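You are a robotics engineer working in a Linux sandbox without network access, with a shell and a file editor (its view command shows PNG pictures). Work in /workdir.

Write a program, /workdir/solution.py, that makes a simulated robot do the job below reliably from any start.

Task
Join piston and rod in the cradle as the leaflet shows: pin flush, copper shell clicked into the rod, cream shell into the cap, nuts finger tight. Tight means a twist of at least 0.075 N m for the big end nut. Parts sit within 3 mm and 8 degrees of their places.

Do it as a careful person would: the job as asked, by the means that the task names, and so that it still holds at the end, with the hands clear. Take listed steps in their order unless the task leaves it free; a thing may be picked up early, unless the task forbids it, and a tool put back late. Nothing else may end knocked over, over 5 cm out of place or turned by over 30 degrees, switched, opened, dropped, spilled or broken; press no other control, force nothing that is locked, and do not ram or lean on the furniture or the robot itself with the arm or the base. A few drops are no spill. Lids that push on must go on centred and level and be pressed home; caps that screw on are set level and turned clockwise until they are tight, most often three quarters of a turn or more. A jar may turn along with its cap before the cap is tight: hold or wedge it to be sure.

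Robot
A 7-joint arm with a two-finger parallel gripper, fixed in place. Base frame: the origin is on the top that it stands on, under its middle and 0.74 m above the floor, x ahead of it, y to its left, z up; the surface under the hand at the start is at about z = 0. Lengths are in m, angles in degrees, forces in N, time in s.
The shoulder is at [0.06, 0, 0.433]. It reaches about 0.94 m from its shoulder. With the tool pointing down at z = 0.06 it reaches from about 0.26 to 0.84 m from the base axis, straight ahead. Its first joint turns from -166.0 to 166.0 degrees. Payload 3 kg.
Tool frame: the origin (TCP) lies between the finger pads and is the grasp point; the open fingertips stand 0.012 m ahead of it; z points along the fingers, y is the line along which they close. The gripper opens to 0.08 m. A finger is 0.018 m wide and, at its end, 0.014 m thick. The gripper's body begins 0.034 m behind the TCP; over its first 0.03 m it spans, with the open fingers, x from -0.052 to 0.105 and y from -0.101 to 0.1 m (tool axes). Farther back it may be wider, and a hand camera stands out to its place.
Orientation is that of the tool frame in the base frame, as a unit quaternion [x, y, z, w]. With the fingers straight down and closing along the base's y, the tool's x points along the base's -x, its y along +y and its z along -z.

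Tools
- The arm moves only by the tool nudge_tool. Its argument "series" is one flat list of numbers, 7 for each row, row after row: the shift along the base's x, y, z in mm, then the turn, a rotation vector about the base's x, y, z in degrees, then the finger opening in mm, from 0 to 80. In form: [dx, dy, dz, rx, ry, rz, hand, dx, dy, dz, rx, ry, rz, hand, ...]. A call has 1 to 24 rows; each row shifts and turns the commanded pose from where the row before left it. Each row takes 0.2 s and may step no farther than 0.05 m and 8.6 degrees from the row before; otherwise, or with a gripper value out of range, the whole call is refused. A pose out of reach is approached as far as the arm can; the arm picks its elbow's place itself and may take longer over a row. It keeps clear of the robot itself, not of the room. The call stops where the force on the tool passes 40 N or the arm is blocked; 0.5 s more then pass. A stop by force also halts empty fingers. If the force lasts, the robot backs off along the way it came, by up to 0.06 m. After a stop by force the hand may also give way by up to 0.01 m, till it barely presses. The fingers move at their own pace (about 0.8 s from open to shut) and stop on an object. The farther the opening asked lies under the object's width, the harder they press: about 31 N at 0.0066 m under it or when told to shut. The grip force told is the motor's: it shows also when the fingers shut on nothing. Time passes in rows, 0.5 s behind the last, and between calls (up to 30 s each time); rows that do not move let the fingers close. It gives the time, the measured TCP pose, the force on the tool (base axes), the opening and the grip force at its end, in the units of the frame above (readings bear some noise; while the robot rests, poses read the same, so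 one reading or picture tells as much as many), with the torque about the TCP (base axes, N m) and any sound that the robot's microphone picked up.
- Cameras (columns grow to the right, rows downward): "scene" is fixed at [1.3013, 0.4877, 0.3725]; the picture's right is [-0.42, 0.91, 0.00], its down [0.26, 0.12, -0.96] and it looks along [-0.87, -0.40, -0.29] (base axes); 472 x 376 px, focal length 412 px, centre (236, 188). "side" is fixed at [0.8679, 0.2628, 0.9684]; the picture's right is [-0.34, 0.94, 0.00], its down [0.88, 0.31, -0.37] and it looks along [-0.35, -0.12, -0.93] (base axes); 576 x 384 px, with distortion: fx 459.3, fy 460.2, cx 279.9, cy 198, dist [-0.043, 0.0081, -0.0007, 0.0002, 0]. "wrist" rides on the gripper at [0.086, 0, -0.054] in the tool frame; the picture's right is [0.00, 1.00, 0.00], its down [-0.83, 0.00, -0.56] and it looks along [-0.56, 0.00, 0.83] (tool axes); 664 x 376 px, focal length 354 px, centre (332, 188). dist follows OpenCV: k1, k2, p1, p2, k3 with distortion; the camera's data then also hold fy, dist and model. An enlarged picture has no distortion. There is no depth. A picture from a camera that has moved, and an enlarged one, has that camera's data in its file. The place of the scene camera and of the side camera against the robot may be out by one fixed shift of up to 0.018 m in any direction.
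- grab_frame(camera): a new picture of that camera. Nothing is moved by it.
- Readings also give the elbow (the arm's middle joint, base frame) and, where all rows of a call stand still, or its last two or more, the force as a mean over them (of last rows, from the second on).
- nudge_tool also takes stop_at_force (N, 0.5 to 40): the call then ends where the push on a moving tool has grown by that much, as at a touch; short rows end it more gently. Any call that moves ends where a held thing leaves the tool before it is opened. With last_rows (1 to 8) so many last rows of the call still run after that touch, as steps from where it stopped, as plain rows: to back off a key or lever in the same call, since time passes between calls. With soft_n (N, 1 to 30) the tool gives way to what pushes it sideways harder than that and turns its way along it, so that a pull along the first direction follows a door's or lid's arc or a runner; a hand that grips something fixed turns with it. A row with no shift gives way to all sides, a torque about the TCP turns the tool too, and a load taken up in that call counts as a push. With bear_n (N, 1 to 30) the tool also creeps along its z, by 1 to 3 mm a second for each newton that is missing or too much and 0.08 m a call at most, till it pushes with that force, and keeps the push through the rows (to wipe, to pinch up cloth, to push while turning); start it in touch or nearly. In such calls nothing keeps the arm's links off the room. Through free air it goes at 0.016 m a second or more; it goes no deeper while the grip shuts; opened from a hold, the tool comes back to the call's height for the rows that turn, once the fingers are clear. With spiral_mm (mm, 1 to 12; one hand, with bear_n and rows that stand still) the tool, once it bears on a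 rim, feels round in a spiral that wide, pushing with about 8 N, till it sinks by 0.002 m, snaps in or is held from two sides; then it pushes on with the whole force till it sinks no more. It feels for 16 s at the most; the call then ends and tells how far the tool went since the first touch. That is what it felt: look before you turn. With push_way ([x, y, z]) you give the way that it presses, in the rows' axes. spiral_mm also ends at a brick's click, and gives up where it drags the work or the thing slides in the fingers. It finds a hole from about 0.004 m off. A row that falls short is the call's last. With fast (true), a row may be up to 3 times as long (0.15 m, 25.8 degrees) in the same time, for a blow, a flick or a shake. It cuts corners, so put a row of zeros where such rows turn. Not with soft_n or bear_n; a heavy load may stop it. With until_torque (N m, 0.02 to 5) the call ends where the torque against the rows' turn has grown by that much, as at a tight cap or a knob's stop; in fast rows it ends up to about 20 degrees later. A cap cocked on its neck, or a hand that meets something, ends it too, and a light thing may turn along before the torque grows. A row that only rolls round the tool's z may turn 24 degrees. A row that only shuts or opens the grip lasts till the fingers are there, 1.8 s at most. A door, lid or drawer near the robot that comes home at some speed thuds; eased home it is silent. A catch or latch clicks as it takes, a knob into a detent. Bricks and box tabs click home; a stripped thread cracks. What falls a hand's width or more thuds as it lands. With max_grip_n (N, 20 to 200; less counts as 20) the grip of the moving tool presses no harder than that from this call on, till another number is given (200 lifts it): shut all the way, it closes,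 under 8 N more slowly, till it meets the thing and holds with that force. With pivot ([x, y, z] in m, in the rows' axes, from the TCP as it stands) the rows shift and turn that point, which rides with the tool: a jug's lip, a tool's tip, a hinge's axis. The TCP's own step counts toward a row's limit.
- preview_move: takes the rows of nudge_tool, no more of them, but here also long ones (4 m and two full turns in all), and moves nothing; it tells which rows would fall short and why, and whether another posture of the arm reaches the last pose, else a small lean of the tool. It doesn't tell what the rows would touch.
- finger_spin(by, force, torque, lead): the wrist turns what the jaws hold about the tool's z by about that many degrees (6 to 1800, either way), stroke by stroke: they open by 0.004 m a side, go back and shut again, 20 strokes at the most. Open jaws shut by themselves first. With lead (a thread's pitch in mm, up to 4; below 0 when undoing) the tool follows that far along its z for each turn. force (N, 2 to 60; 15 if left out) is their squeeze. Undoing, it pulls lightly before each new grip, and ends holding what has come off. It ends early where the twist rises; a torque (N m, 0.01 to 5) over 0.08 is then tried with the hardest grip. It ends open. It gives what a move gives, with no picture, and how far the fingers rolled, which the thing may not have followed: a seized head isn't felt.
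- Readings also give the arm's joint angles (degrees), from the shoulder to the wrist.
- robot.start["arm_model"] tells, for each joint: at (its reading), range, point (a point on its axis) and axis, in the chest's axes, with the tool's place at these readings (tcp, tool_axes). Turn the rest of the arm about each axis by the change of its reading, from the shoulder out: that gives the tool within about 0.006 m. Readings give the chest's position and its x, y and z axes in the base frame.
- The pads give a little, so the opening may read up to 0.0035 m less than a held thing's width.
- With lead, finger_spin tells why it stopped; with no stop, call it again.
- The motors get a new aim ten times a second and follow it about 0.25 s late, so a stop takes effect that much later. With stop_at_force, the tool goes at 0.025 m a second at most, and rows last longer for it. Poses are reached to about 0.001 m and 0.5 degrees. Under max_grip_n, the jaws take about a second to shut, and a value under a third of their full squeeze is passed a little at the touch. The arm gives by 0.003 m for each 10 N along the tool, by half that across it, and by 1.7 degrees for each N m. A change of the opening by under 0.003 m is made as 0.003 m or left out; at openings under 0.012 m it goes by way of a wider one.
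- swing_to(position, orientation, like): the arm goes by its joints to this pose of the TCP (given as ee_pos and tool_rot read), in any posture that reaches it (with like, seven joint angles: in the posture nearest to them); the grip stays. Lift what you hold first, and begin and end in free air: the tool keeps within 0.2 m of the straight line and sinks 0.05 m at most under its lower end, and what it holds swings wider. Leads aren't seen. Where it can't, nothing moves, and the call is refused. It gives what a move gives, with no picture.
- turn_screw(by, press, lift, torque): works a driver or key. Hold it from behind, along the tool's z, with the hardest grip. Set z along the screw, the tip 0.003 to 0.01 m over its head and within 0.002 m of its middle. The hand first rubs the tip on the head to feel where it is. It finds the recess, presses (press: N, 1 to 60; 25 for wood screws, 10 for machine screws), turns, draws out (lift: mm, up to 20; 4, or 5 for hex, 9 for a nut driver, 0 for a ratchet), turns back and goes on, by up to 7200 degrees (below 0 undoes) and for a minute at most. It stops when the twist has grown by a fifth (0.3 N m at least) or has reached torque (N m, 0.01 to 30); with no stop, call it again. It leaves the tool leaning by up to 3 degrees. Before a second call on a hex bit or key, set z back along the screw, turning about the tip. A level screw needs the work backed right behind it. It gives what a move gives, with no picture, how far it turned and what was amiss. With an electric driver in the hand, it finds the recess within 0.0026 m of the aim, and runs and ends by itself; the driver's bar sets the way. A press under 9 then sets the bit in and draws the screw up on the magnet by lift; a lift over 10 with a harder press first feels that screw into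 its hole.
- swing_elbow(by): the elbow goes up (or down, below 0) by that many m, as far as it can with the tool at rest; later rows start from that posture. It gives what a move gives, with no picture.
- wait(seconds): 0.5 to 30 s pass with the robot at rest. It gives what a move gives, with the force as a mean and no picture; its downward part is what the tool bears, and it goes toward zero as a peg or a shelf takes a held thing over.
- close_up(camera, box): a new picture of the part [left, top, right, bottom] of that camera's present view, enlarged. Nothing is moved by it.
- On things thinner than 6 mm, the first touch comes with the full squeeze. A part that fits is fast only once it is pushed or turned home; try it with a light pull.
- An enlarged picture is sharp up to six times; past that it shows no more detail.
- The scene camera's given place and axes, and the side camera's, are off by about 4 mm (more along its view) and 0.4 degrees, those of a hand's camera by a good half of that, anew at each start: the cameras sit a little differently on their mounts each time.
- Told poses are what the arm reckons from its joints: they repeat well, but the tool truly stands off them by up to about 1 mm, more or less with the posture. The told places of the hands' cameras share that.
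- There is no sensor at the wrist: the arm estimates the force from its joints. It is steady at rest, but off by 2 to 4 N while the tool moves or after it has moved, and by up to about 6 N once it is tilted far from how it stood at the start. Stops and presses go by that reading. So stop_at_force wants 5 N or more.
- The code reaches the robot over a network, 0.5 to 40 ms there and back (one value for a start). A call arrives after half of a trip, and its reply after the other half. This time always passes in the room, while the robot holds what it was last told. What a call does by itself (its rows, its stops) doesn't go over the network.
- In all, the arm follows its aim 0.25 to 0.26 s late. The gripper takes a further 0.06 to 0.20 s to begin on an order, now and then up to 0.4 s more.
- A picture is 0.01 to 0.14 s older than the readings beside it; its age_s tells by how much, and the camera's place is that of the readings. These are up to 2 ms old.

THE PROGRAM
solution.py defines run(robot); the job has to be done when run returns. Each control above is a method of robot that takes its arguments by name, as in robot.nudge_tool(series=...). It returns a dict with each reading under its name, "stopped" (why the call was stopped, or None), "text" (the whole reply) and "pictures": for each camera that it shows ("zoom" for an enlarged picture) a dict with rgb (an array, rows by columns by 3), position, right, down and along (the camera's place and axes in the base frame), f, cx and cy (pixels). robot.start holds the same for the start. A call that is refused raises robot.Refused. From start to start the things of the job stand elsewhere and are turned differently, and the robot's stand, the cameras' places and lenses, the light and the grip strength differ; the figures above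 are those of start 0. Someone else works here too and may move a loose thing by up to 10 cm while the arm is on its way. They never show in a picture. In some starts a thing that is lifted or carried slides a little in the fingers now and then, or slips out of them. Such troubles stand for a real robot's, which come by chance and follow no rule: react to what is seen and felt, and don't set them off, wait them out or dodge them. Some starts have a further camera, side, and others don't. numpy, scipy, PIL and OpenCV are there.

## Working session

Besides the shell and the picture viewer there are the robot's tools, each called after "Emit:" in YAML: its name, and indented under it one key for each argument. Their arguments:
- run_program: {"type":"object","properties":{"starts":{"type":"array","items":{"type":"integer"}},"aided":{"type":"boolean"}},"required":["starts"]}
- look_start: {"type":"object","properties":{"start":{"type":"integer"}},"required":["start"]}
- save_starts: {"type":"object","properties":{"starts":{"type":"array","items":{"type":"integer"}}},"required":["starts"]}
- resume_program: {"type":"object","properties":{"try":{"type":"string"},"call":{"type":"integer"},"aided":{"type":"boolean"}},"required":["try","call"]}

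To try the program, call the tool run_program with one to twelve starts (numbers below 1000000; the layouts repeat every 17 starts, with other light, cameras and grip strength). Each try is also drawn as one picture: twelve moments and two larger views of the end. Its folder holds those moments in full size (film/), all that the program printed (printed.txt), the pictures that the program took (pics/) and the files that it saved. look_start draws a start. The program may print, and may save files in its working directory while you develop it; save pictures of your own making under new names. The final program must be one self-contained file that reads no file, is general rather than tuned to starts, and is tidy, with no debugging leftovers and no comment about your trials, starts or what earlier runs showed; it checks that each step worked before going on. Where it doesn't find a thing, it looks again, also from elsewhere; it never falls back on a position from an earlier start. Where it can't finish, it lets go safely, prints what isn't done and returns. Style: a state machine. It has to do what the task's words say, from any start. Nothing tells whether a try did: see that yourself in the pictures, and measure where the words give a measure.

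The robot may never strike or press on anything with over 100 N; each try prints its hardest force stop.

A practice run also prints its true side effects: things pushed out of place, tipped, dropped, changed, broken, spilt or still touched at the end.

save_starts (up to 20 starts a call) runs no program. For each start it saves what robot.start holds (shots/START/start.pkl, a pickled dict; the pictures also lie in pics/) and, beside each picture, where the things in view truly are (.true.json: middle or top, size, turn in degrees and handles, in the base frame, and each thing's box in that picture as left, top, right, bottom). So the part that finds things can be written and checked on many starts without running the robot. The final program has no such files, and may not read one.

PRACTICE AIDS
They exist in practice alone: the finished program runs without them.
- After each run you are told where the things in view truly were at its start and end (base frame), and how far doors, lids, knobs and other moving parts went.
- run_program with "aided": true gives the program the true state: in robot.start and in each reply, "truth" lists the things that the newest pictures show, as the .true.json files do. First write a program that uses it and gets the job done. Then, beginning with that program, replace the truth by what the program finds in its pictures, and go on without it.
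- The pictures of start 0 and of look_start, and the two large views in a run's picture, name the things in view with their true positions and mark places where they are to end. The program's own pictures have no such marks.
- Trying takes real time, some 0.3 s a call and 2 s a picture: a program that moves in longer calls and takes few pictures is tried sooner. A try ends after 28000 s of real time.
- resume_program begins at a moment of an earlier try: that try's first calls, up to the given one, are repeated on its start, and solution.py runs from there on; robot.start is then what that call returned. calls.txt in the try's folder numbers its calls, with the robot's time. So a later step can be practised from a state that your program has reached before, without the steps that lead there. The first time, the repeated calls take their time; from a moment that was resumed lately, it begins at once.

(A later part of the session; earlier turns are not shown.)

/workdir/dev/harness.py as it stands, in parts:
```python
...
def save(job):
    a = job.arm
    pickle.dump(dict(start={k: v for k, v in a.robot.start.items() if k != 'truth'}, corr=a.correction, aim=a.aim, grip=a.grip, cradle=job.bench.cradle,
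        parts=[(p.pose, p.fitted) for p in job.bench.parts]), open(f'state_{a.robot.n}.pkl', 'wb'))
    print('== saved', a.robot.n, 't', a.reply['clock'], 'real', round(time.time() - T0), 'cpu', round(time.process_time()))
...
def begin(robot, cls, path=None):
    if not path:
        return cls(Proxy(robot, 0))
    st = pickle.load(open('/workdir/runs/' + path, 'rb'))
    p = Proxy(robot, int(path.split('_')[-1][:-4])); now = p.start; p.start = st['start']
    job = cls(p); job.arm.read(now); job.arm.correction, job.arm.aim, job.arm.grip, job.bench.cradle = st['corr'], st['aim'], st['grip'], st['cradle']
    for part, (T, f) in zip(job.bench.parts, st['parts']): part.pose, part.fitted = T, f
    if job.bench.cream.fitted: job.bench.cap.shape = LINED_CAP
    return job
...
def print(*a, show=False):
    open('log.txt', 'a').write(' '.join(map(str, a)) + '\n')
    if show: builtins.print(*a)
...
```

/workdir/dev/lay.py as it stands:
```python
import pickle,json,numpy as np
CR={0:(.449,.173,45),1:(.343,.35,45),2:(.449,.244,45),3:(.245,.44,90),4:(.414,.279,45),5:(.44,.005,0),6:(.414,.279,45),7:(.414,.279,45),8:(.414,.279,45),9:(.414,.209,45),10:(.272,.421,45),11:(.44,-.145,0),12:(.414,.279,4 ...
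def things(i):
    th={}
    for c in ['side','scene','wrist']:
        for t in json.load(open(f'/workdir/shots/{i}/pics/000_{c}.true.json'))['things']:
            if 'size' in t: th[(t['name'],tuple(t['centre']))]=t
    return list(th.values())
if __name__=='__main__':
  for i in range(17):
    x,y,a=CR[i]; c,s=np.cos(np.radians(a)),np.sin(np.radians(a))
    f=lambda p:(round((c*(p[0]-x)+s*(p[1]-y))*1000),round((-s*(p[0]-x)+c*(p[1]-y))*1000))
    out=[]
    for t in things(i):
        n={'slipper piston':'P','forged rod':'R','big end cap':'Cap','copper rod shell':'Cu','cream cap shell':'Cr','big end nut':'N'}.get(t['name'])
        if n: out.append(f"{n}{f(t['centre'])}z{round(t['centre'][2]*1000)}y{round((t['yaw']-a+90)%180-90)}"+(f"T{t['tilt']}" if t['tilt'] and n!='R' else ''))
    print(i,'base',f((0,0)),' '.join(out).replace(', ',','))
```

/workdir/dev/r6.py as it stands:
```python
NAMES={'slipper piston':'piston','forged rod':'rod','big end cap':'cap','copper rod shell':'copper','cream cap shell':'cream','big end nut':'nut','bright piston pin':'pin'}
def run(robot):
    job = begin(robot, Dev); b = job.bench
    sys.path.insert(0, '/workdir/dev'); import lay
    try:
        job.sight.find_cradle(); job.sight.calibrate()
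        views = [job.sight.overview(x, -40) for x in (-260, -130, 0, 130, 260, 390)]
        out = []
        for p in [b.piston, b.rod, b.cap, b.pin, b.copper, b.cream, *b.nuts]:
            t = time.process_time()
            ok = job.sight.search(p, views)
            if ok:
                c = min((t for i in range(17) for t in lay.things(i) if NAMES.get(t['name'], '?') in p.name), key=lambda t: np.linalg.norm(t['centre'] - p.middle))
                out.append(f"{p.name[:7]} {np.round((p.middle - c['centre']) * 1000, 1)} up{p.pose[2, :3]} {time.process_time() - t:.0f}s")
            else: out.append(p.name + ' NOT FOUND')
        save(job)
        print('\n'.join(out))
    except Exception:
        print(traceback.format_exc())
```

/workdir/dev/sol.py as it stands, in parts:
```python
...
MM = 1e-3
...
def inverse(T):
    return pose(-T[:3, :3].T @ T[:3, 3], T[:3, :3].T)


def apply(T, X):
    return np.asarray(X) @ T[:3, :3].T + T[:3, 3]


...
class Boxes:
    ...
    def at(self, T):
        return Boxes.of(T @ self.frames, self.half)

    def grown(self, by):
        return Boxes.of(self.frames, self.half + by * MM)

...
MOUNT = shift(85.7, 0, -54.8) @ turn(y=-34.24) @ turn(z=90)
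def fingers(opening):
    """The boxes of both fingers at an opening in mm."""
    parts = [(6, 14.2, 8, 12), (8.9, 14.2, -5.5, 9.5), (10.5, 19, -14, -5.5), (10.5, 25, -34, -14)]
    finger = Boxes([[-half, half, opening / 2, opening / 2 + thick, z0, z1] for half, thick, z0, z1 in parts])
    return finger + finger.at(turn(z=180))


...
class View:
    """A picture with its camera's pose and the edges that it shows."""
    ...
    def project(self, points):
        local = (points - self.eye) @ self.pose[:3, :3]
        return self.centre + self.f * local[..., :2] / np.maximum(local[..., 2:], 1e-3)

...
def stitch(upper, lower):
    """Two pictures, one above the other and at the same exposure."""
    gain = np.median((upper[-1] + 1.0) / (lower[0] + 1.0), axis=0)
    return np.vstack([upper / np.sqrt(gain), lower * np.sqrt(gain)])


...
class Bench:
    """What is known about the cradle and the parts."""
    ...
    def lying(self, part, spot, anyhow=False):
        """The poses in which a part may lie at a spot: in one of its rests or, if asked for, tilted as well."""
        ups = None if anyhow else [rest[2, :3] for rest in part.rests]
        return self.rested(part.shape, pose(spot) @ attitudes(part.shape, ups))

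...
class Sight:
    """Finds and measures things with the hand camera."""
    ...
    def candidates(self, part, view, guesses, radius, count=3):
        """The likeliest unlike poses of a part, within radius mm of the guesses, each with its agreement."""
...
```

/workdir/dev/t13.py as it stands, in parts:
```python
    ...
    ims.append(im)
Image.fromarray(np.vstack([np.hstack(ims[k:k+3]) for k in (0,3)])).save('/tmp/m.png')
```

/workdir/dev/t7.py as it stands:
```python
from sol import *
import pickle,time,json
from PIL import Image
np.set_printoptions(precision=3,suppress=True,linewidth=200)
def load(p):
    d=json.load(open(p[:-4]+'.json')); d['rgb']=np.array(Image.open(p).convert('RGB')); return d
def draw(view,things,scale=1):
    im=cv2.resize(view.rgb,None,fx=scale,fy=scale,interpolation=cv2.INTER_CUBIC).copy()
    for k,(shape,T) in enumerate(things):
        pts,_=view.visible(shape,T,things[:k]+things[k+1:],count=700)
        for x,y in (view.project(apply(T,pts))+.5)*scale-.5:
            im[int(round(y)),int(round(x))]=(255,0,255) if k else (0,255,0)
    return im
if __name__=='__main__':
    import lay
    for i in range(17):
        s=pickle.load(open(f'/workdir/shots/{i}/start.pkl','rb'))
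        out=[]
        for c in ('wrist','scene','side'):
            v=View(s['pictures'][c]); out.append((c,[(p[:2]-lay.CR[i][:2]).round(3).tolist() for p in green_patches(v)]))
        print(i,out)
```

Emit:
run_program:
  starts: [3,5,8,9,14,6]

```text
start 3: the program ran to its end; ended at 168 s after 118 calls; force stops 0; side effects: none; picture: runs/023_start3/film.png
truly, at the start (base frame, m): slipper piston middle [0.219, 0.31, 0.036], turned 179.0 degrees; forged rod middle [0.345, 0.241, 0.022], turned -9.0 degrees; bright piston pin middle [0.235, 0.67, 0.02], turned 2.0 degrees; big end cap middle [0.434, 0.58, 0.017], turned -51.0 degrees; copper rod shell middle [0.149, 0.565, 0.023], turned 1.0 degrees; cream cap shell middle [0.349, 0.599, 0.023], turned 28.0 degrees; big end nut middle [0.217, 0.57, 0.019], turned 40.0 degrees; big end nut middle [0.435, 0.432, 0.007], turned 175.0 degrees; piston cradle middle [0.245, 0.44, 0.089], turned 90.0 degrees; piston job board middle [0.265, 0.44, 0.012], turned 90.0 degrees
truly, at the end (base frame, m): slipper piston middle [0.219, 0.31, 0.036], turned 179.0 degrees; forged rod middle [0.345, 0.241, 0.022], turned -9.0 degrees; bright piston pin middle [0.235, 0.67, 0.02], turned 2.0 degrees; big end cap middle [0.434, 0.58, 0.017], turned -51.0 degrees; copper rod shell middle [0.149, 0.565, 0.023], turned 1.0 degrees; cream cap shell middle [0.349, 0.599, 0.023], turned 28.0 degrees; big end nut middle [0.217, 0.57, 0.019], turned 40.0 degrees; big end nut middle [0.435, 0.432, 0.007], turned 175.0 degrees; piston cradle middle [0.245, 0.44, 0.089], turned 90.0 degrees; piston job board middle [0.265, 0.44, 0.012], turned 90.0 degrees

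start 5: the program ran to its end; ended at 27 s after 21 calls; force stops 0; side effects: none; picture: runs/023_start5/film.png
truly, at the start (base frame, m): slipper piston middle [0.283, 0.06, 0.036], turned 4.0 degrees; forged rod middle [0.241, -0.095, 0.022], turned -99.0 degrees; bright piston pin middle [0.67, 0.015, 0.02], turned -88.0 degrees; big end cap middle [0.511, -0.122, 0.027], turned -46.0 degrees; copper rod shell middle [0.324, -0.187, 0.01], turned -85.0 degrees; cream cap shell middle [0.591, -0.175, 0.017], turned -153.0 degrees; big end nut middle [0.781, 0.124, 0.007], turned 92.0 degrees; big end nut middle [0.455, -0.196, 0.007], turned -152.0 degrees; piston cradle middle [0.44, 0.005, 0.089], turned 0.0 degrees; piston job board middle [0.44, -0.015, 0.012], turned 0.0 degrees; piston leaflet middle [0.347, 0.318, 0.133], turned -7.0 degrees
truly, at the end (base frame, m): slipper piston middle [0.283, 0.06, 0.036], turned 4.0 degrees; forged rod middle [0.241, -0.095, 0.022], turned -99.0 degrees; bright piston pin middle [0.67, 0.015, 0.02], turned -88.0 degrees; big end cap middle [0.511, -0.122, 0.027], turned -46.0 degrees; copper rod shell middle [0.324, -0.187, 0.01], turned -85.0 degrees; cream cap shell middle [0.591, -0.175, 0.017], turned -153.0 degrees; big end nut middle [0.781, 0.124, 0.007], turned 92.0 degrees; big end nut middle [0.455, -0.196, 0.007], turned -152.0 degrees; piston cradle middle [0.44, 0.005, 0.089], turned 0.0 degrees; piston job board middle [0.44, -0.015, 0.012], turned 0.0 degrees; piston leaflet middle [0.347, 0.318, 0.133], turned -7.0 degrees

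start 8: the program ran to its end; ended at 168 s after 115 calls; force stops 0; side effects: none; picture: runs/023_start8/film.png
truly, at the start (base frame, m): slipper piston middle [0.262, 0.134, 0.036], turned 45.0 degrees; forged rod middle [0.344, 0.068, 0.022], turned -51.0 degrees; bright piston pin middle [0.569, 0.449, 0.02], turned -44.0 degrees; big end cap middle [0.54, 0.143, 0.021], turned 66.0 degrees; copper rod shell middle [0.76, 0.427, 0.011], turned 96.0 degrees; cream cap shell middle [0.59, 0.301, 0.023], turned 152.0 degrees; big end nut middle [0.501, 0.343, 0.019], turned -121.0 degrees; big end nut middle [0.36, 0.369, 0.019], turned 117.0 degrees; piston leaflet middle [0.18, 0.498, 0.133], turned 50.0 degrees
truly, at the end (base frame, m): slipper piston middle [0.262, 0.134, 0.036], turned 45.0 degrees; forged rod middle [0.344, 0.068, 0.022], turned -51.0 degrees; bright piston pin middle [0.569, 0.449, 0.02], turned -44.0 degrees; big end cap middle [0.54, 0.143, 0.021], turned 66.0 degrees; copper rod shell middle [0.76, 0.427, 0.011], turned 96.0 degrees; cream cap shell middle [0.59, 0.301, 0.023], turned 152.0 degrees; big end nut middle [0.501, 0.343, 0.019], turned -121.0 degrees; big end nut middle [0.36, 0.369, 0.019], turned 117.0 degrees; piston cradle middle [0.414, 0.279, 0.089], turned 45.0 degrees; piston job board middle [0.428, 0.265, 0.012], turned 45.0 degrees; piston leaflet middle [0.18, 0.498, 0.133], turned 50.0 degrees

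start 9: the program ran to its end; ended at 169 s after 116 calls; force stops 0; side effects: none; picture: runs/023_start9/film.png
truly, at the start (base frame, m): slipper piston middle [0.505, 0.039, 0.032], turned -63.0 degrees; forged rod middle [0.344, -0.002, 0.022], turned -72.0 degrees; bright piston pin middle [0.569, 0.379, 0.02], turned -43.0 degrees; big end cap middle [0.568, 0.129, 0.027], turned 79.0 degrees; copper rod shell middle [0.636, 0.167, 0.012], turned 38.0 degrees; cream cap shell middle [0.506, 0.303, 0.023], turned -33.0 degrees; big end nut middle [0.539, 0.188, 0.019], turned -108.0 degrees; big end nut middle [0.454, 0.325, 0.019], turned 96.0 degrees; piston cradle middle [0.414, 0.209, 0.089], turned 45.0 degrees; piston job board middle [0.428, 0.195, 0.012], turned 45.0 degrees
truly, at the end (base frame, m): slipper piston middle [0.505, 0.039, 0.032], turned -63.0 degrees; forged rod middle [0.344, -0.002, 0.022], turned -72.0 degrees; bright piston pin middle [0.569, 0.379, 0.02], turned -43.0 degrees; big end cap middle [0.568, 0.129, 0.027], turned 79.0 degrees; copper rod shell middle [0.636, 0.167, 0.012], turned 38.0 degrees; cream cap shell middle [0.506, 0.303, 0.023], turned -33.0 degrees; big end nut middle [0.539, 0.188, 0.019], turned -108.0 degrees; big end nut middle [0.454, 0.325, 0.019], turned 96.0 degrees; piston cradle middle [0.414, 0.209, 0.089], turned 45.0 degrees; piston job board middle [0.428, 0.195, 0.012], turned 45.0 degrees; piston leaflet middle [0.272, 0.49, 0.133], turned 30.0 degrees

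start 14: the program ran to its end; ended at 160 s after 113 calls; force stops 0; side effects: none; picture: runs/023_start14/film.png
truly, at the start (base frame, m): slipper piston middle [0.277, 0.241, 0.036], turned 45.0 degrees; forged rod middle [0.309, 0.104, 0.022], turned -52.0 degrees; bright piston pin middle [0.534, 0.485, 0.02], turned -42.0 degrees; big end cap middle [0.686, 0.507, 0.015], turned -167.0 degrees; copper rod shell middle [0.457, 0.125, 0.011], turned 102.0 degrees; cream cap shell middle [0.41, 0.176, 0.023], turned -178.0 degrees; big end nut middle [0.538, 0.21, 0.007], turned 69.0 degrees; big end nut middle [0.616, 0.265, 0.007], turned -103.0 degrees
truly, at the end (base frame, m): slipper piston middle [0.277, 0.241, 0.036], turned 45.0 degrees; forged rod middle [0.309, 0.104, 0.022], turned -52.0 degrees; bright piston pin middle [0.534, 0.485, 0.02], turned -42.0 degrees; big end cap middle [0.686, 0.507, 0.015], turned -167.0 degrees; copper rod shell middle [0.457, 0.125, 0.011], turned 102.0 degrees; cream cap shell middle [0.41, 0.176, 0.023], turned -178.0 degrees; big end nut middle [0.538, 0.21, 0.007], turned 69.0 degrees; big end nut middle [0.616, 0.265, 0.007], turned -103.0 degrees; piston job board middle [0.392, 0.301, 0.012], turned 45.0 degrees; piston cradle middle [0.378, 0.315, 0.089], turned 45.0 degrees

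start 6: the program ran to its end; ended at 137 s after 96 calls; force stops 0; side effects: none; picture: runs/023_start6/film.png
truly, at the start (base frame, m): slipper piston middle [0.562, 0.227, 0.036], turned -59.0 degrees; forged rod middle [0.344, 0.068, 0.022], turned -57.0 degrees; bright piston pin middle [0.569, 0.449, 0.02], turned -43.0 degrees; big end cap middle [0.285, 0.197, 0.027], turned -54.0 degrees; copper rod shell middle [0.688, 0.283, 0.011], turned 37.0 degrees; cream cap shell middle [0.731, 0.339, 0.011], turned 138.0 degrees; big end nut middle [0.545, 0.378, 0.019], turned 32.0 degrees; big end nut middle [0.495, 0.419, 0.019], turned 106.0 degrees; piston cradle middle [0.414, 0.279, 0.089], turned 45.0 degrees; piston job board middle [0.428, 0.265, 0.012], turned 45.0 degrees
truly, at the end (base frame, m): slipper piston middle [0.562, 0.227, 0.036], turned -59.0 degrees; forged rod middle [0.344, 0.068, 0.022], turned -57.0 degrees; bright piston pin middle [0.569, 0.449, 0.02], turned -43.0 degrees; big end cap middle [0.285, 0.197, 0.027], turned -54.0 degrees; copper rod shell middle [0.688, 0.283, 0.011], turned 37.0 degrees; cream cap shell middle [0.731, 0.339, 0.011], turned 138.0 degrees; big end nut middle [0.545, 0.378, 0.019], turned 32.0 degrees; big end nut middle [0.495, 0.419, 0.019], turned 106.0 degrees; piston cradle middle [0.414, 0.279, 0.089], turned 45.0 degrees; piston job board middle [0.428, 0.265, 0.012], turned 45.0 degrees; piston leaflet middle [0.183, 0.431, 0.133], turned 42.0 degrees
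```

```bash
cd /workdir; for s in 3 5 8 9 14 6; do echo "== $s"; tail -9 runs/023_start$s/log.txt; grep redness runs/023_start$s/log.txt | tr '\n' ' '; done; cat runs/023_start3/log.txt | cut -c1-120 | head -90
```

```text
== 3
== saved 118 t 167.8 real 175 cpu 48
piston [ 0.5  0.1 -0. ] up[0. 0. 1.] 5s
rod [ 0.7  0.3 -0.2] up[-1.  0.  0.] 5s
cap NOT FOUND
pin [ 0.7  0.2 -0.1] up[-0.01  0.    1.  ] 6s
copper  [ 0.6  0.1 -0.3] up[-0.  0.  1.] 5s
cream s [ 0.4  0.1 -0.4] up[ 0. -0.  1.] 4s
first n [ 0.7  0.2 -0.5] up[ 0. -0.  1.] 3s
second  [ 0.9 -0.2  0.4] up[-0.  1.  0.] 2s
redness 0.18 redness 0.89 redness 0.18 == 5
    views = [job.sight.overview(x, -40) for x in (-260, -130, 0, 130, 260, 390)]
             ~~~~~~~~~~~~~~~~~~^^^^^^^^
  File "solution.py", line 1046, in overview
    arm.travel_to_best(tools, costs, bench.obstacles())
    ~~~~~~~~~~~~~~~~~~^^^^^^^^^^^^^^^^^^^^^^^^^^^^^^^^^
  File "solution.py", line 793, in travel_to_best
    raise Setback('the arm cannot get to a place to look from')
<run_path>.Setback: the arm cannot get to a place to look from

== 8
== saved 115 t 167.5 real 185 cpu 53
piston [-0.6  0.2 -0.3] up[ 0. -0.  1.] 4s
rod [-0.6 -0.2 -0.2] up[-1. -0.  0.] 6s
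cap NOT FOUND
pin [0.3 0.3 0.3] up[0.01 0.   1.  ] 3s
copper  [-0.3  0.1 -1.2] up[-0.   -0.01  1.  ] 3s
cream s [-0.6  0.2 -0.7] up[ 0. -0.  1.] 3s
first n [ 0.2 -0.3 -0.7] up[ 0. -0.  1.] 3s
second  [ 0.5  0.2 -1.5] up[0. 0. 1.] 3s
redness 0.87 redness 0.18 == 9
== saved 116 t 168.9 real 187 cpu 56
piston NOT FOUND
rod [-0.4 -0.6 -0.2] up[-1. -0.  0.] 5s
cap [0.6 0.2 0.5] up[-0. -0. -1.] 6s
pin [-0.1 -0.2  0.6] up[0. 0. 1.] 6s
copper  [-0.  -0.2 -0. ] up[0.   0.3  0.95] 11s
cream s [ 0.   0.  -0.5] up[0. 0. 1.] 4s
first n [-0.5  0.8 -0.3] up[-0.  0.  1.] 6s
second  [ 0.5 -0.  -0.7] up[-0. -0.  1.] 3s
redness 0.27 redness 0.97 redness 0.27 == 14
== saved 113 t 160.1 real 173 cpu 42
piston [-1.3 -0.6 -0.5] up[ 0. -0.  1.] 4s
rod [-1.9 -0.9 -0.4] up[-1.  0.  0.] 4s
cap [-0.7 -0.9 -0.3] up[-0. -0. -1.] 6s
pin [-0.9 -0.8 -0.9] up[0. 0. 1.] 4s
copper  [-1.2 -0.6 -0.7] up[-0.  0.  1.] 5s
cream s [-0.9 -0.7 -0.7] up[ 0. -0.  1.] 3s
first n [-1.1 -0.1 -0.6] up[-0.  0.  1.] 3s
second  [-0.7 -0.7 -0.6] up[0.87 0.5  0.  ] 9s
redness 0.11 redness 0.83 redness 0.11 == 6
== saved 96 t 137.3 real 146 cpu 36
piston [ 0.8  0.6 -0.1] up[ 0. -0.  1.] 5s
rod [ 0.1  0.5 -0.2] up[-1.  0.  0.] 5s
cap [0.6 0.9 0. ] up[-0.  0. -1.] 6s
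pin [ 1.4  0.8 -0.5] up[ 0.02 -0.    1.  ] 3s
copper  [ 0.7  0.6 -0.3] up[ 0. -0.  1.] 4s
cream s [ 0.4 -0.1 -0.8] up[-0.    0.06  1.  ] 4s
first n [ 0.9  1.1 -0.3] up[ 0. -0.  1.] 3s
second  [ 0.7  0.2 -0.2] up[-0.  0.  1.] 3s
redness 1.0 redness 0.26 piston False [0.77 0.8  0.8  0.31 0.31 0.26 0.21 0.17 0.23 0.19 0.17 0.21]
   cand False 0.78
  fit piston [58, 62] 0.74 moved [-0.07  0.08  0.03] [-0.01 -0.06 -0.01] sway [ 0.07 -0.03  0.  ]
   cand False 0.45
   cand False 0.4
   cand True 0.63
  fit piston [58, 62] 0.54 moved [-1.82  0.38 -1.71] [-0.41 -0.09 -1.05] sway [-0.04  0.    0.08]
   cand True 0.4
   cand True 0.35
rod False [0.81 0.82 0.19 0.09 0.24 0.47 0.14 0.1  0.17 0.16 0.1 ]
   cand False 0.83
  fit rod [66, 70] 0.83 moved [ 0.    0.42 -0.25] [ 0.18 -0.09 -0.35] sway [-0.19 -0.08  0.02]
   cand False 0.1
   cand False 0.09
cap False [0.27 0.39 0.33 0.26 0.3  0.34 0.47 0.09 0.19 0.18]
cap True [0.26 0.45 0.37 0.32]
pin False [0.32 0.45 0.3  0.49 0.74 0.52 0.68 0.35 0.64 0.42 0.35]
   cand False 0.74
  fit pin [74, 77] 0.66 moved [-0.14  0.39  0.62] [-0.16 -2.72 -0.95] sway [-0.07  0.13  0.01]
   cand False 0.21
   cand False 0.14
   cand True 0.81
  fit pin [74, 77] 0.83 moved [-0.96  1.43 -1.16] [-1.1   0.15  2.24] sway [-0.03  0.07 -0.01]
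   cand True 0.8
  fit pin [74, 77] 0.81 moved [ 0.1   0.03 -0.24] [-0.26 -1.19  1.19] sway [-0.   -0.01  0.  ]
   cand True 0.69
  fit pin [74, 77] 0.79 moved [ 0.76 -0.52  1.32] [-1.38  2.47 -0.8 ] sway [-0.04  0.04 -0.01]
copper shell False [0.64 0.86 0.34 0.72 0.21 0.41 0.25 0.95 0.79 0.29]
   cand False 0.95
  fit copper shell [79, 84] 0.93 moved [-0.57 -0.67  0.88] [-0.34  0.05  0.11] sway [-0.11 -0.11 -0.  ]
   cand False 0.33
   cand False 0.31
redness 0.18
   cand False 0.87
  fit copper shell [88, 93] 0.94 moved [-0.22  0.45 -0.52] [2.5  0.18 0.02] sway [-0.01  0.36  0.04]
   cand False 0.21
   cand False 0.11
redness 0.89
cream shell False [0.64 0.34 0.72 0.21 0.41 0.25 0.19 0.95 0.79 0.29]
   cand False 0.93
  fit cream shell [97, 102] 0.92 moved [-0.55 -0.55  1.  ] [-0.23 -0.01  0.09] sway [-0.03 -0.17 -0.04]
   cand False 0.31
   cand False 0.3
redness 0.18
first nut False [0.84 0.88 0.66 0.77 0.72 0.45 0.37]
   cand False 0.87
  fit first nut [106, 111] 0.87 moved [-0.54 -0.95 -1.34] [ 0.13 -0.02 -0.04] sway [-0.07  0.12  0.02]
   cand False 0.7
  fit first nut [106, 111] 0.87 moved [-0.44 -0.04 -0.64] [  2.24   1.34 -14.25] sway [-0.01 -0.   -0.  ]
second nut False [0.66 0.72 0.45 0.37 0.33]
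   cand False 0.71
  fit second nut [115, 118] 0.88 moved [0.02 0.14 0.05] [ 6.95  0.41 -0.08] sway [-0.01 -0.02 -0.01]
   cand False 0.48
   cand False 0.48
== saved 118 t 167.8 real 175 cpu 48
piston [ 0.5  0.1 -0. ] up[0. 0. 1.] 5s
rod [ 0.7  0.3 -0.2] up[-1.  0.  0.] 5s
cap NOT FOUND
pin [ 0.7  0.2 -0.1] up[-0.01  0.    1.  ] 6s
copper  [ 0.6  0.1 -0.3] up[-0.  0.  1.] 5s
cream s [ 0.4  0.1 -0.4] up[ 0. -0.  1.] 4s
first n [ 0.7  0.2 -0.5] up[ 0. -0.  1.] 3s
second  [ 0.9 -0.2  0.4] up[-0.  1.  0.] 2s
```

```bash
cd /workdir; ls runs/023_start3/pics | head -50 | tr '\n' ' '; sed -n 18,50p runs/023_start3/calls.txt | cut -c1-100; head -30 runs/023_start9/log.txt; grep -A8 "^cap" runs/023_start8/log.txt
```

```text
000_scene.json 000_scene.png 000_side.json 000_side.png 000_wrist.json 000_wrist.png 003_wrist.json 003_wrist.png 004_zoom.json 004_zoom.png 007_zoom.json 007_zoom.png 011_zoom.json 011_zoom.png 017_zoom.json 017_zoom.png 022_wrist.json 022_wrist.png 024_zoom.json 024_zoom.png 027_zoom.json 027_zoom.png 028_zoom.json 028_zoom.png 029_zoom.json 029_zoom.png 030_zoom.json 030_zoom.png 033_zoom.json 033_zoom.png 034_zoom.json 034_zoom.png 035_zoom.json 035_zoom.png 036_zoom.json 036_zoom.png 038_zoom.json 038_zoom.png 039_zoom.json 039_zoom.png 040_zoom.json 040_zoom.png 041_zoom.json 041_zoom.png 043_zoom.json 043_zoom.png 044_zoom.json 044_zoom.png 045_zoom.json 045_zoom.png 18 23.4 s grab_frame
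19 24.6 s nudge_tool
20 24.6 s close_up
21 25.9 s nudge_tool
22 27.5 s swing_to
23 27.5 s close_up
24 27.6 s close_up
25 27.6 s close_up
26 27.6 s close_up
27 29.2 s swing_to
28 29.2 s close_up
29 29.2 s close_up
30 29.2 s close_up
31 29.2 s close_up
32 31.0 s swing_to
33 31.0 s close_up
34 31.0 s close_up
35 31.0 s close_up
36 31.0 s close_up
37 33.2 s swing_to
38 33.2 s close_up
39 33.2 s close_up
40 33.2 s close_up
41 33.3 s close_up
42 35.5 s swing_to
43 37.5 s swing_to
44 37.5 s close_up
45 37.5 s close_up
46 37.5 s close_up
47 37.5 s close_up
48 41.6 s swing_to
49 45.5 s swing_to
50 45.5 s close_up
piston False [0.35 0.34 0.28 0.24 0.3  0.26 0.24 0.25 0.29 0.14 0.32 0.34]
piston True [0.68 0.25 0.32 0.21]
   cand False 0.12
   cand False 0.11
   cand False 0.07
   cand True 0.56
  fit piston [55, 57] 0.52 moved [0.6  0.07 1.  ] [-1.74  0.46 -0.75] sway [-0.08  0.19  0.  ]
   cand True 0.42
   cand True 0.4
rod False [0.17 0.18 0.82 0.81 0.29 0.3  0.22 0.23 0.23]
   cand False 0.81
  fit rod [62, 66] 0.76 moved [-0.14  0.21 -0.19] [ 0.34 -0.31 -0.4 ] sway [-0.06  0.09  0.03]
   cand False 0.13
   cand False 0.13
   cand True 0.36
   cand True 0.28
   cand True 0.28
cap False [0.41 0.73 0.74 0.83 0.37 0.33 0.44 0.14 0.21 0.44]
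   cand False 0.67
  fit cap [70, 74] 0.68 moved [ 0.68  1.01 -1.23] [-0.11 -0.11  0.03] sway [-0.14 -0.15  0.  ]
   cand False 0.13
   cand False 0.11
   cand True 0.67
  fit cap [70, 74] 0.68 moved [ 0.32  0.18 -0.3 ] [-0.05 -0.04 -0.  ] sway [-0.12 -0.08  0.01]
   cand True 0.54
  fit cap [70, 74] 0.67 moved [-0.24 -0.49 -0.47] [0.76 1.64 1.68] sway [-0.09 -0.06  0.01]
   cand True 0.39
pin False [0.48 0.81 0.44 0.48 0.29 0.29 0.8  0.15 0.22 0.46 0.31 0.45]
   cand False 0.8
  fit pin [76, 78] 0.77 moved [-0.22 -0.17  0.18] [0.15 2.23 0.5 ] sway [-0.02 -0.02 -0.03]
cap False [0.25 0.36 0.3  0.36 0.32 0.3  0.14 0.19 0.44 0.54 0.37 0.13]
cap True [0.67 0.72 0.48 0.68]
   cand False 0.33
   cand False 0.18
   cand False 0.11
   cand True 0.69
  fit cap [70, 74] 0.36 moved [-0.72  0.8   1.18] [ 0.08 -0.7   0.49] sway [ 0.04 -0.08 -0.03]
   cand True 0.6
  fit cap [70, 74] 0.34 moved [-0.44  0.58 -0.06] [ 2.37 -0.56  0.05] sway [-0.05  0.04 -0.01]
   cand True 0.51
--
cap NOT FOUND
pin [0.3 0.3 0.3] up[0.01 0.   1.  ] 3s
copper  [-0.3  0.1 -1.2] up[-0.   -0.01  1.  ] 3s
cream s [-0.6  0.2 -0.7] up[ 0. -0.  1.] 3s
first n [ 0.2 -0.3 -0.7] up[ 0. -0.  1.] 3s
second  [ 0.5  0.2 -1.5] up[0. 0. 1.] 3s
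```

```bash
cd /workdir; df -h . | tail -1; du -sh runs; cat > dev/off.py <<'E'
"""offline access to a run's pictures: R=Run('023_start9'); R.view(55), R.mosaic(26), R.bench"""
import glob, json, pickle, sys, time
sys.path.insert(0,'/workdir/dev')
from sol import *
from PIL import Image
from t7 import load, draw
np.set_printoptions(precision=2, suppress=True, linewidth=200)
class Run:
    def __init__(s, name, state=None):
        s.d='/workdir/runs/'+name
        s.calls=[int(l.split()[0]) for l in open(s.d+'/calls.txt') if l.split()[-1] in ('close_up','grab_frame')]
        s.files=dict(zip(s.calls,sorted((f for f in glob.glob(s.d+'/pics/*.png') if '/000_' not in f),key=lambda f:int(f.split('/')[-1].split('_')[0]))))
        fs=sorted(glob.glob(s.d+'/state_*.pkl'),key=lambda f:int(f.split('_')[-1][:-4]))
        s.st=pickle.load(open(s.d+f'/state_{state}.pkl' if state else fs[-1],'rb'))
        s.bench=Bench(); s.bench.cradle=s.st['cradle']
        for p,(T,f) in zip(s.bench.parts,s.st['parts']): p.pose,p.fitted=T,f
        s.sight=Sight(None,s.bench)
    def wrap(s,p,opening=80):
        v=View(p,s.st['corr']); v.hand=fingers(opening).grown(0.4).at(inverse(MOUNT@s.st['corr'])); return v
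    def view(s,n,opening=80): return s.wrap(load(s.files[n]),opening)
    def mosaics(s): 
        out=[];skip=0
        for n in s.calls:
            if n>skip and all(n+k in s.files for k in range(4)): out.append(n+3); skip=n+3
        return out
    def mosaic(s,n):
        t=[load(s.files[k]) for k in range(n-3,n+1)]
        halves=[stitch(*[x['rgb'].swapaxes(0,1) for x in t[k:k+2]]).swapaxes(0,1) for k in (0,2)]
        return s.wrap({**t[0],'rgb':stitch(*halves)})
def show(items,out='/tmp/m.png',cols=3,crop=None):
    ims=[]
    for v,things in items:
        rgb=v.rgb; v.rgb=np.uint8(np.clip(255*(np.clip(rgb,0,255)/255)**0.7,0,255)); im=draw(v,things); v.rgb=rgb
        if im.shape[1]>700:
            x,y=np.clip(v.project(apply(things[0][1],things[0][0].middle)).astype(int),[166,94],v.size-[166,94])
            im=cv2.resize(im[y-94:y+94,x-166:x+166],None,fx=2,fy=2,interpolation=cv2.INTER_NEAREST)
        ims.append(im)
    while len(ims)%cols: ims.append(ims[0]*0)
    Image.fromarray(np.vstack([np.hstack(ims[k:k+cols]) for k in range(0,len(ims),cols)])).save(out)
E
cd dev; cat > t19.py <<'E'
from off import *
import lay
items=[]
for i,name,tn,ns in [(3,'cap','big end cap',[]),(8,'cap','big end cap',[70,74]),(9,'piston','slipper piston',[55,57])]:
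    R=Run(f'023_start{i}'); p=getattr(R.bench,name); c=np.array([t for t in lay.things(i) if t['name']==tn][0]['centre'])
    vs=[R.mosaic(n) for n in R.mosaics()]; vs=sorted(vs,key=lambda v:abs(v.project(c)[1]-300))[:1]+[R.view(n) for n in ns]
    for v in vs:
        t=time.time(); res=R.sight.candidates(p,v,R.bench.lying(p,c,True),15)
        print(i,round(time.time()-t,1),[(round(s,2),T[2,:3],(apply(T,p.shape.middle)-c)/MM) for s,T in res])
        items.append((v,[(p.shape,res[0][1])]))
show(items)
E
python3 t19.py
```

```text
/dev/vda        252G  2.3G   79G   3% /
652M	runs
3 1.4 [(np.float64(0.55), array([ 0.24,  0.86, -0.46]), array([-5.72, 11.06, 20.06])), (np.float64(0.53), array([ 0.15,  0.2 , -0.97]), array([ 0.01,  1.52, -0.11])), (np.float64(0.49), array([-0.25,  0.92,  0.3 ]), array([-6.82,  5.09, 24.85]))]
8 1.3 [(np.float64(0.6), array([-0.17,  0.4 , -0.9 ]), array([ 0.32, -0.69, -0.45])), (np.float64(0.36), array([ 0.  ,  0.85, -0.52]), array([ 5.9 ,  3.92, 12.91])), (np.float64(0.3), array([0.4 , 0.9 , 0.14]), array([-9.55, 10.89, 18.16]))]
8 0.6 [(np.float64(0.0), array([-0.12,  0.11, -0.99]), array([13.68, 24.82,  1.31])), (np.float64(0.0), array([-0.12,  0.11, -0.99]), array([13.76, 25.06, -3.92])), (np.float64(0.0), array([-0.12,  0.11, -0.99]), array([13.76, 25.06, -3.92]))]
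8 0.5 [(np.float64(0.0), array([-0.12,  0.11, -0.99]), array([58.26, 72.6 ,  1.31])), (np.float64(0.0), array([-0.12,  0.11, -0.99]), array([55.69, 68.88, -3.92])), (np.float64(0.0), array([-0.12,  0.11, -0.99]), array([55.69, 68.88, -3.92]))]
9 1.5 [(np.float64(0.63), array([-0.09,  0.29, -0.95]), array([-4.68,  9.88, 11.47])), (np.float64(0.48), array([ 0.11,  0.19, -0.98]), array([-5.99, 10.26,  9.06])), (np.float64(0.43), array([-0.29,  0.39, -0.87]), array([-3.56, 10.44, 17.56]))]
9 1.0 [(np.float64(0.55), array([0.31, 0.18, 0.93]), array([1.84, 0.43, 2.34])), (np.float64(0.41), array([-0.1 ,  0.33, -0.94]), array([2.68, 3.92, 1.56])), (np.float64(0.41), array([-0.22,  0.21,  0.95]), array([4.47, 1.02, 5.4 ]))]
9 1.0 [(np.float64(0.55), array([ 0.39,  0.12, -0.91]), array([-9.41, -2.84,  9.45])), (np.float64(0.51), array([-0.09,  0.32, -0.94]), array([-10.01,  -0.53,  10.52])), (np.float64(0.42), array([0.17, 0.16, 0.97]), array([-0.96, -0.49,  2.67]))]
```

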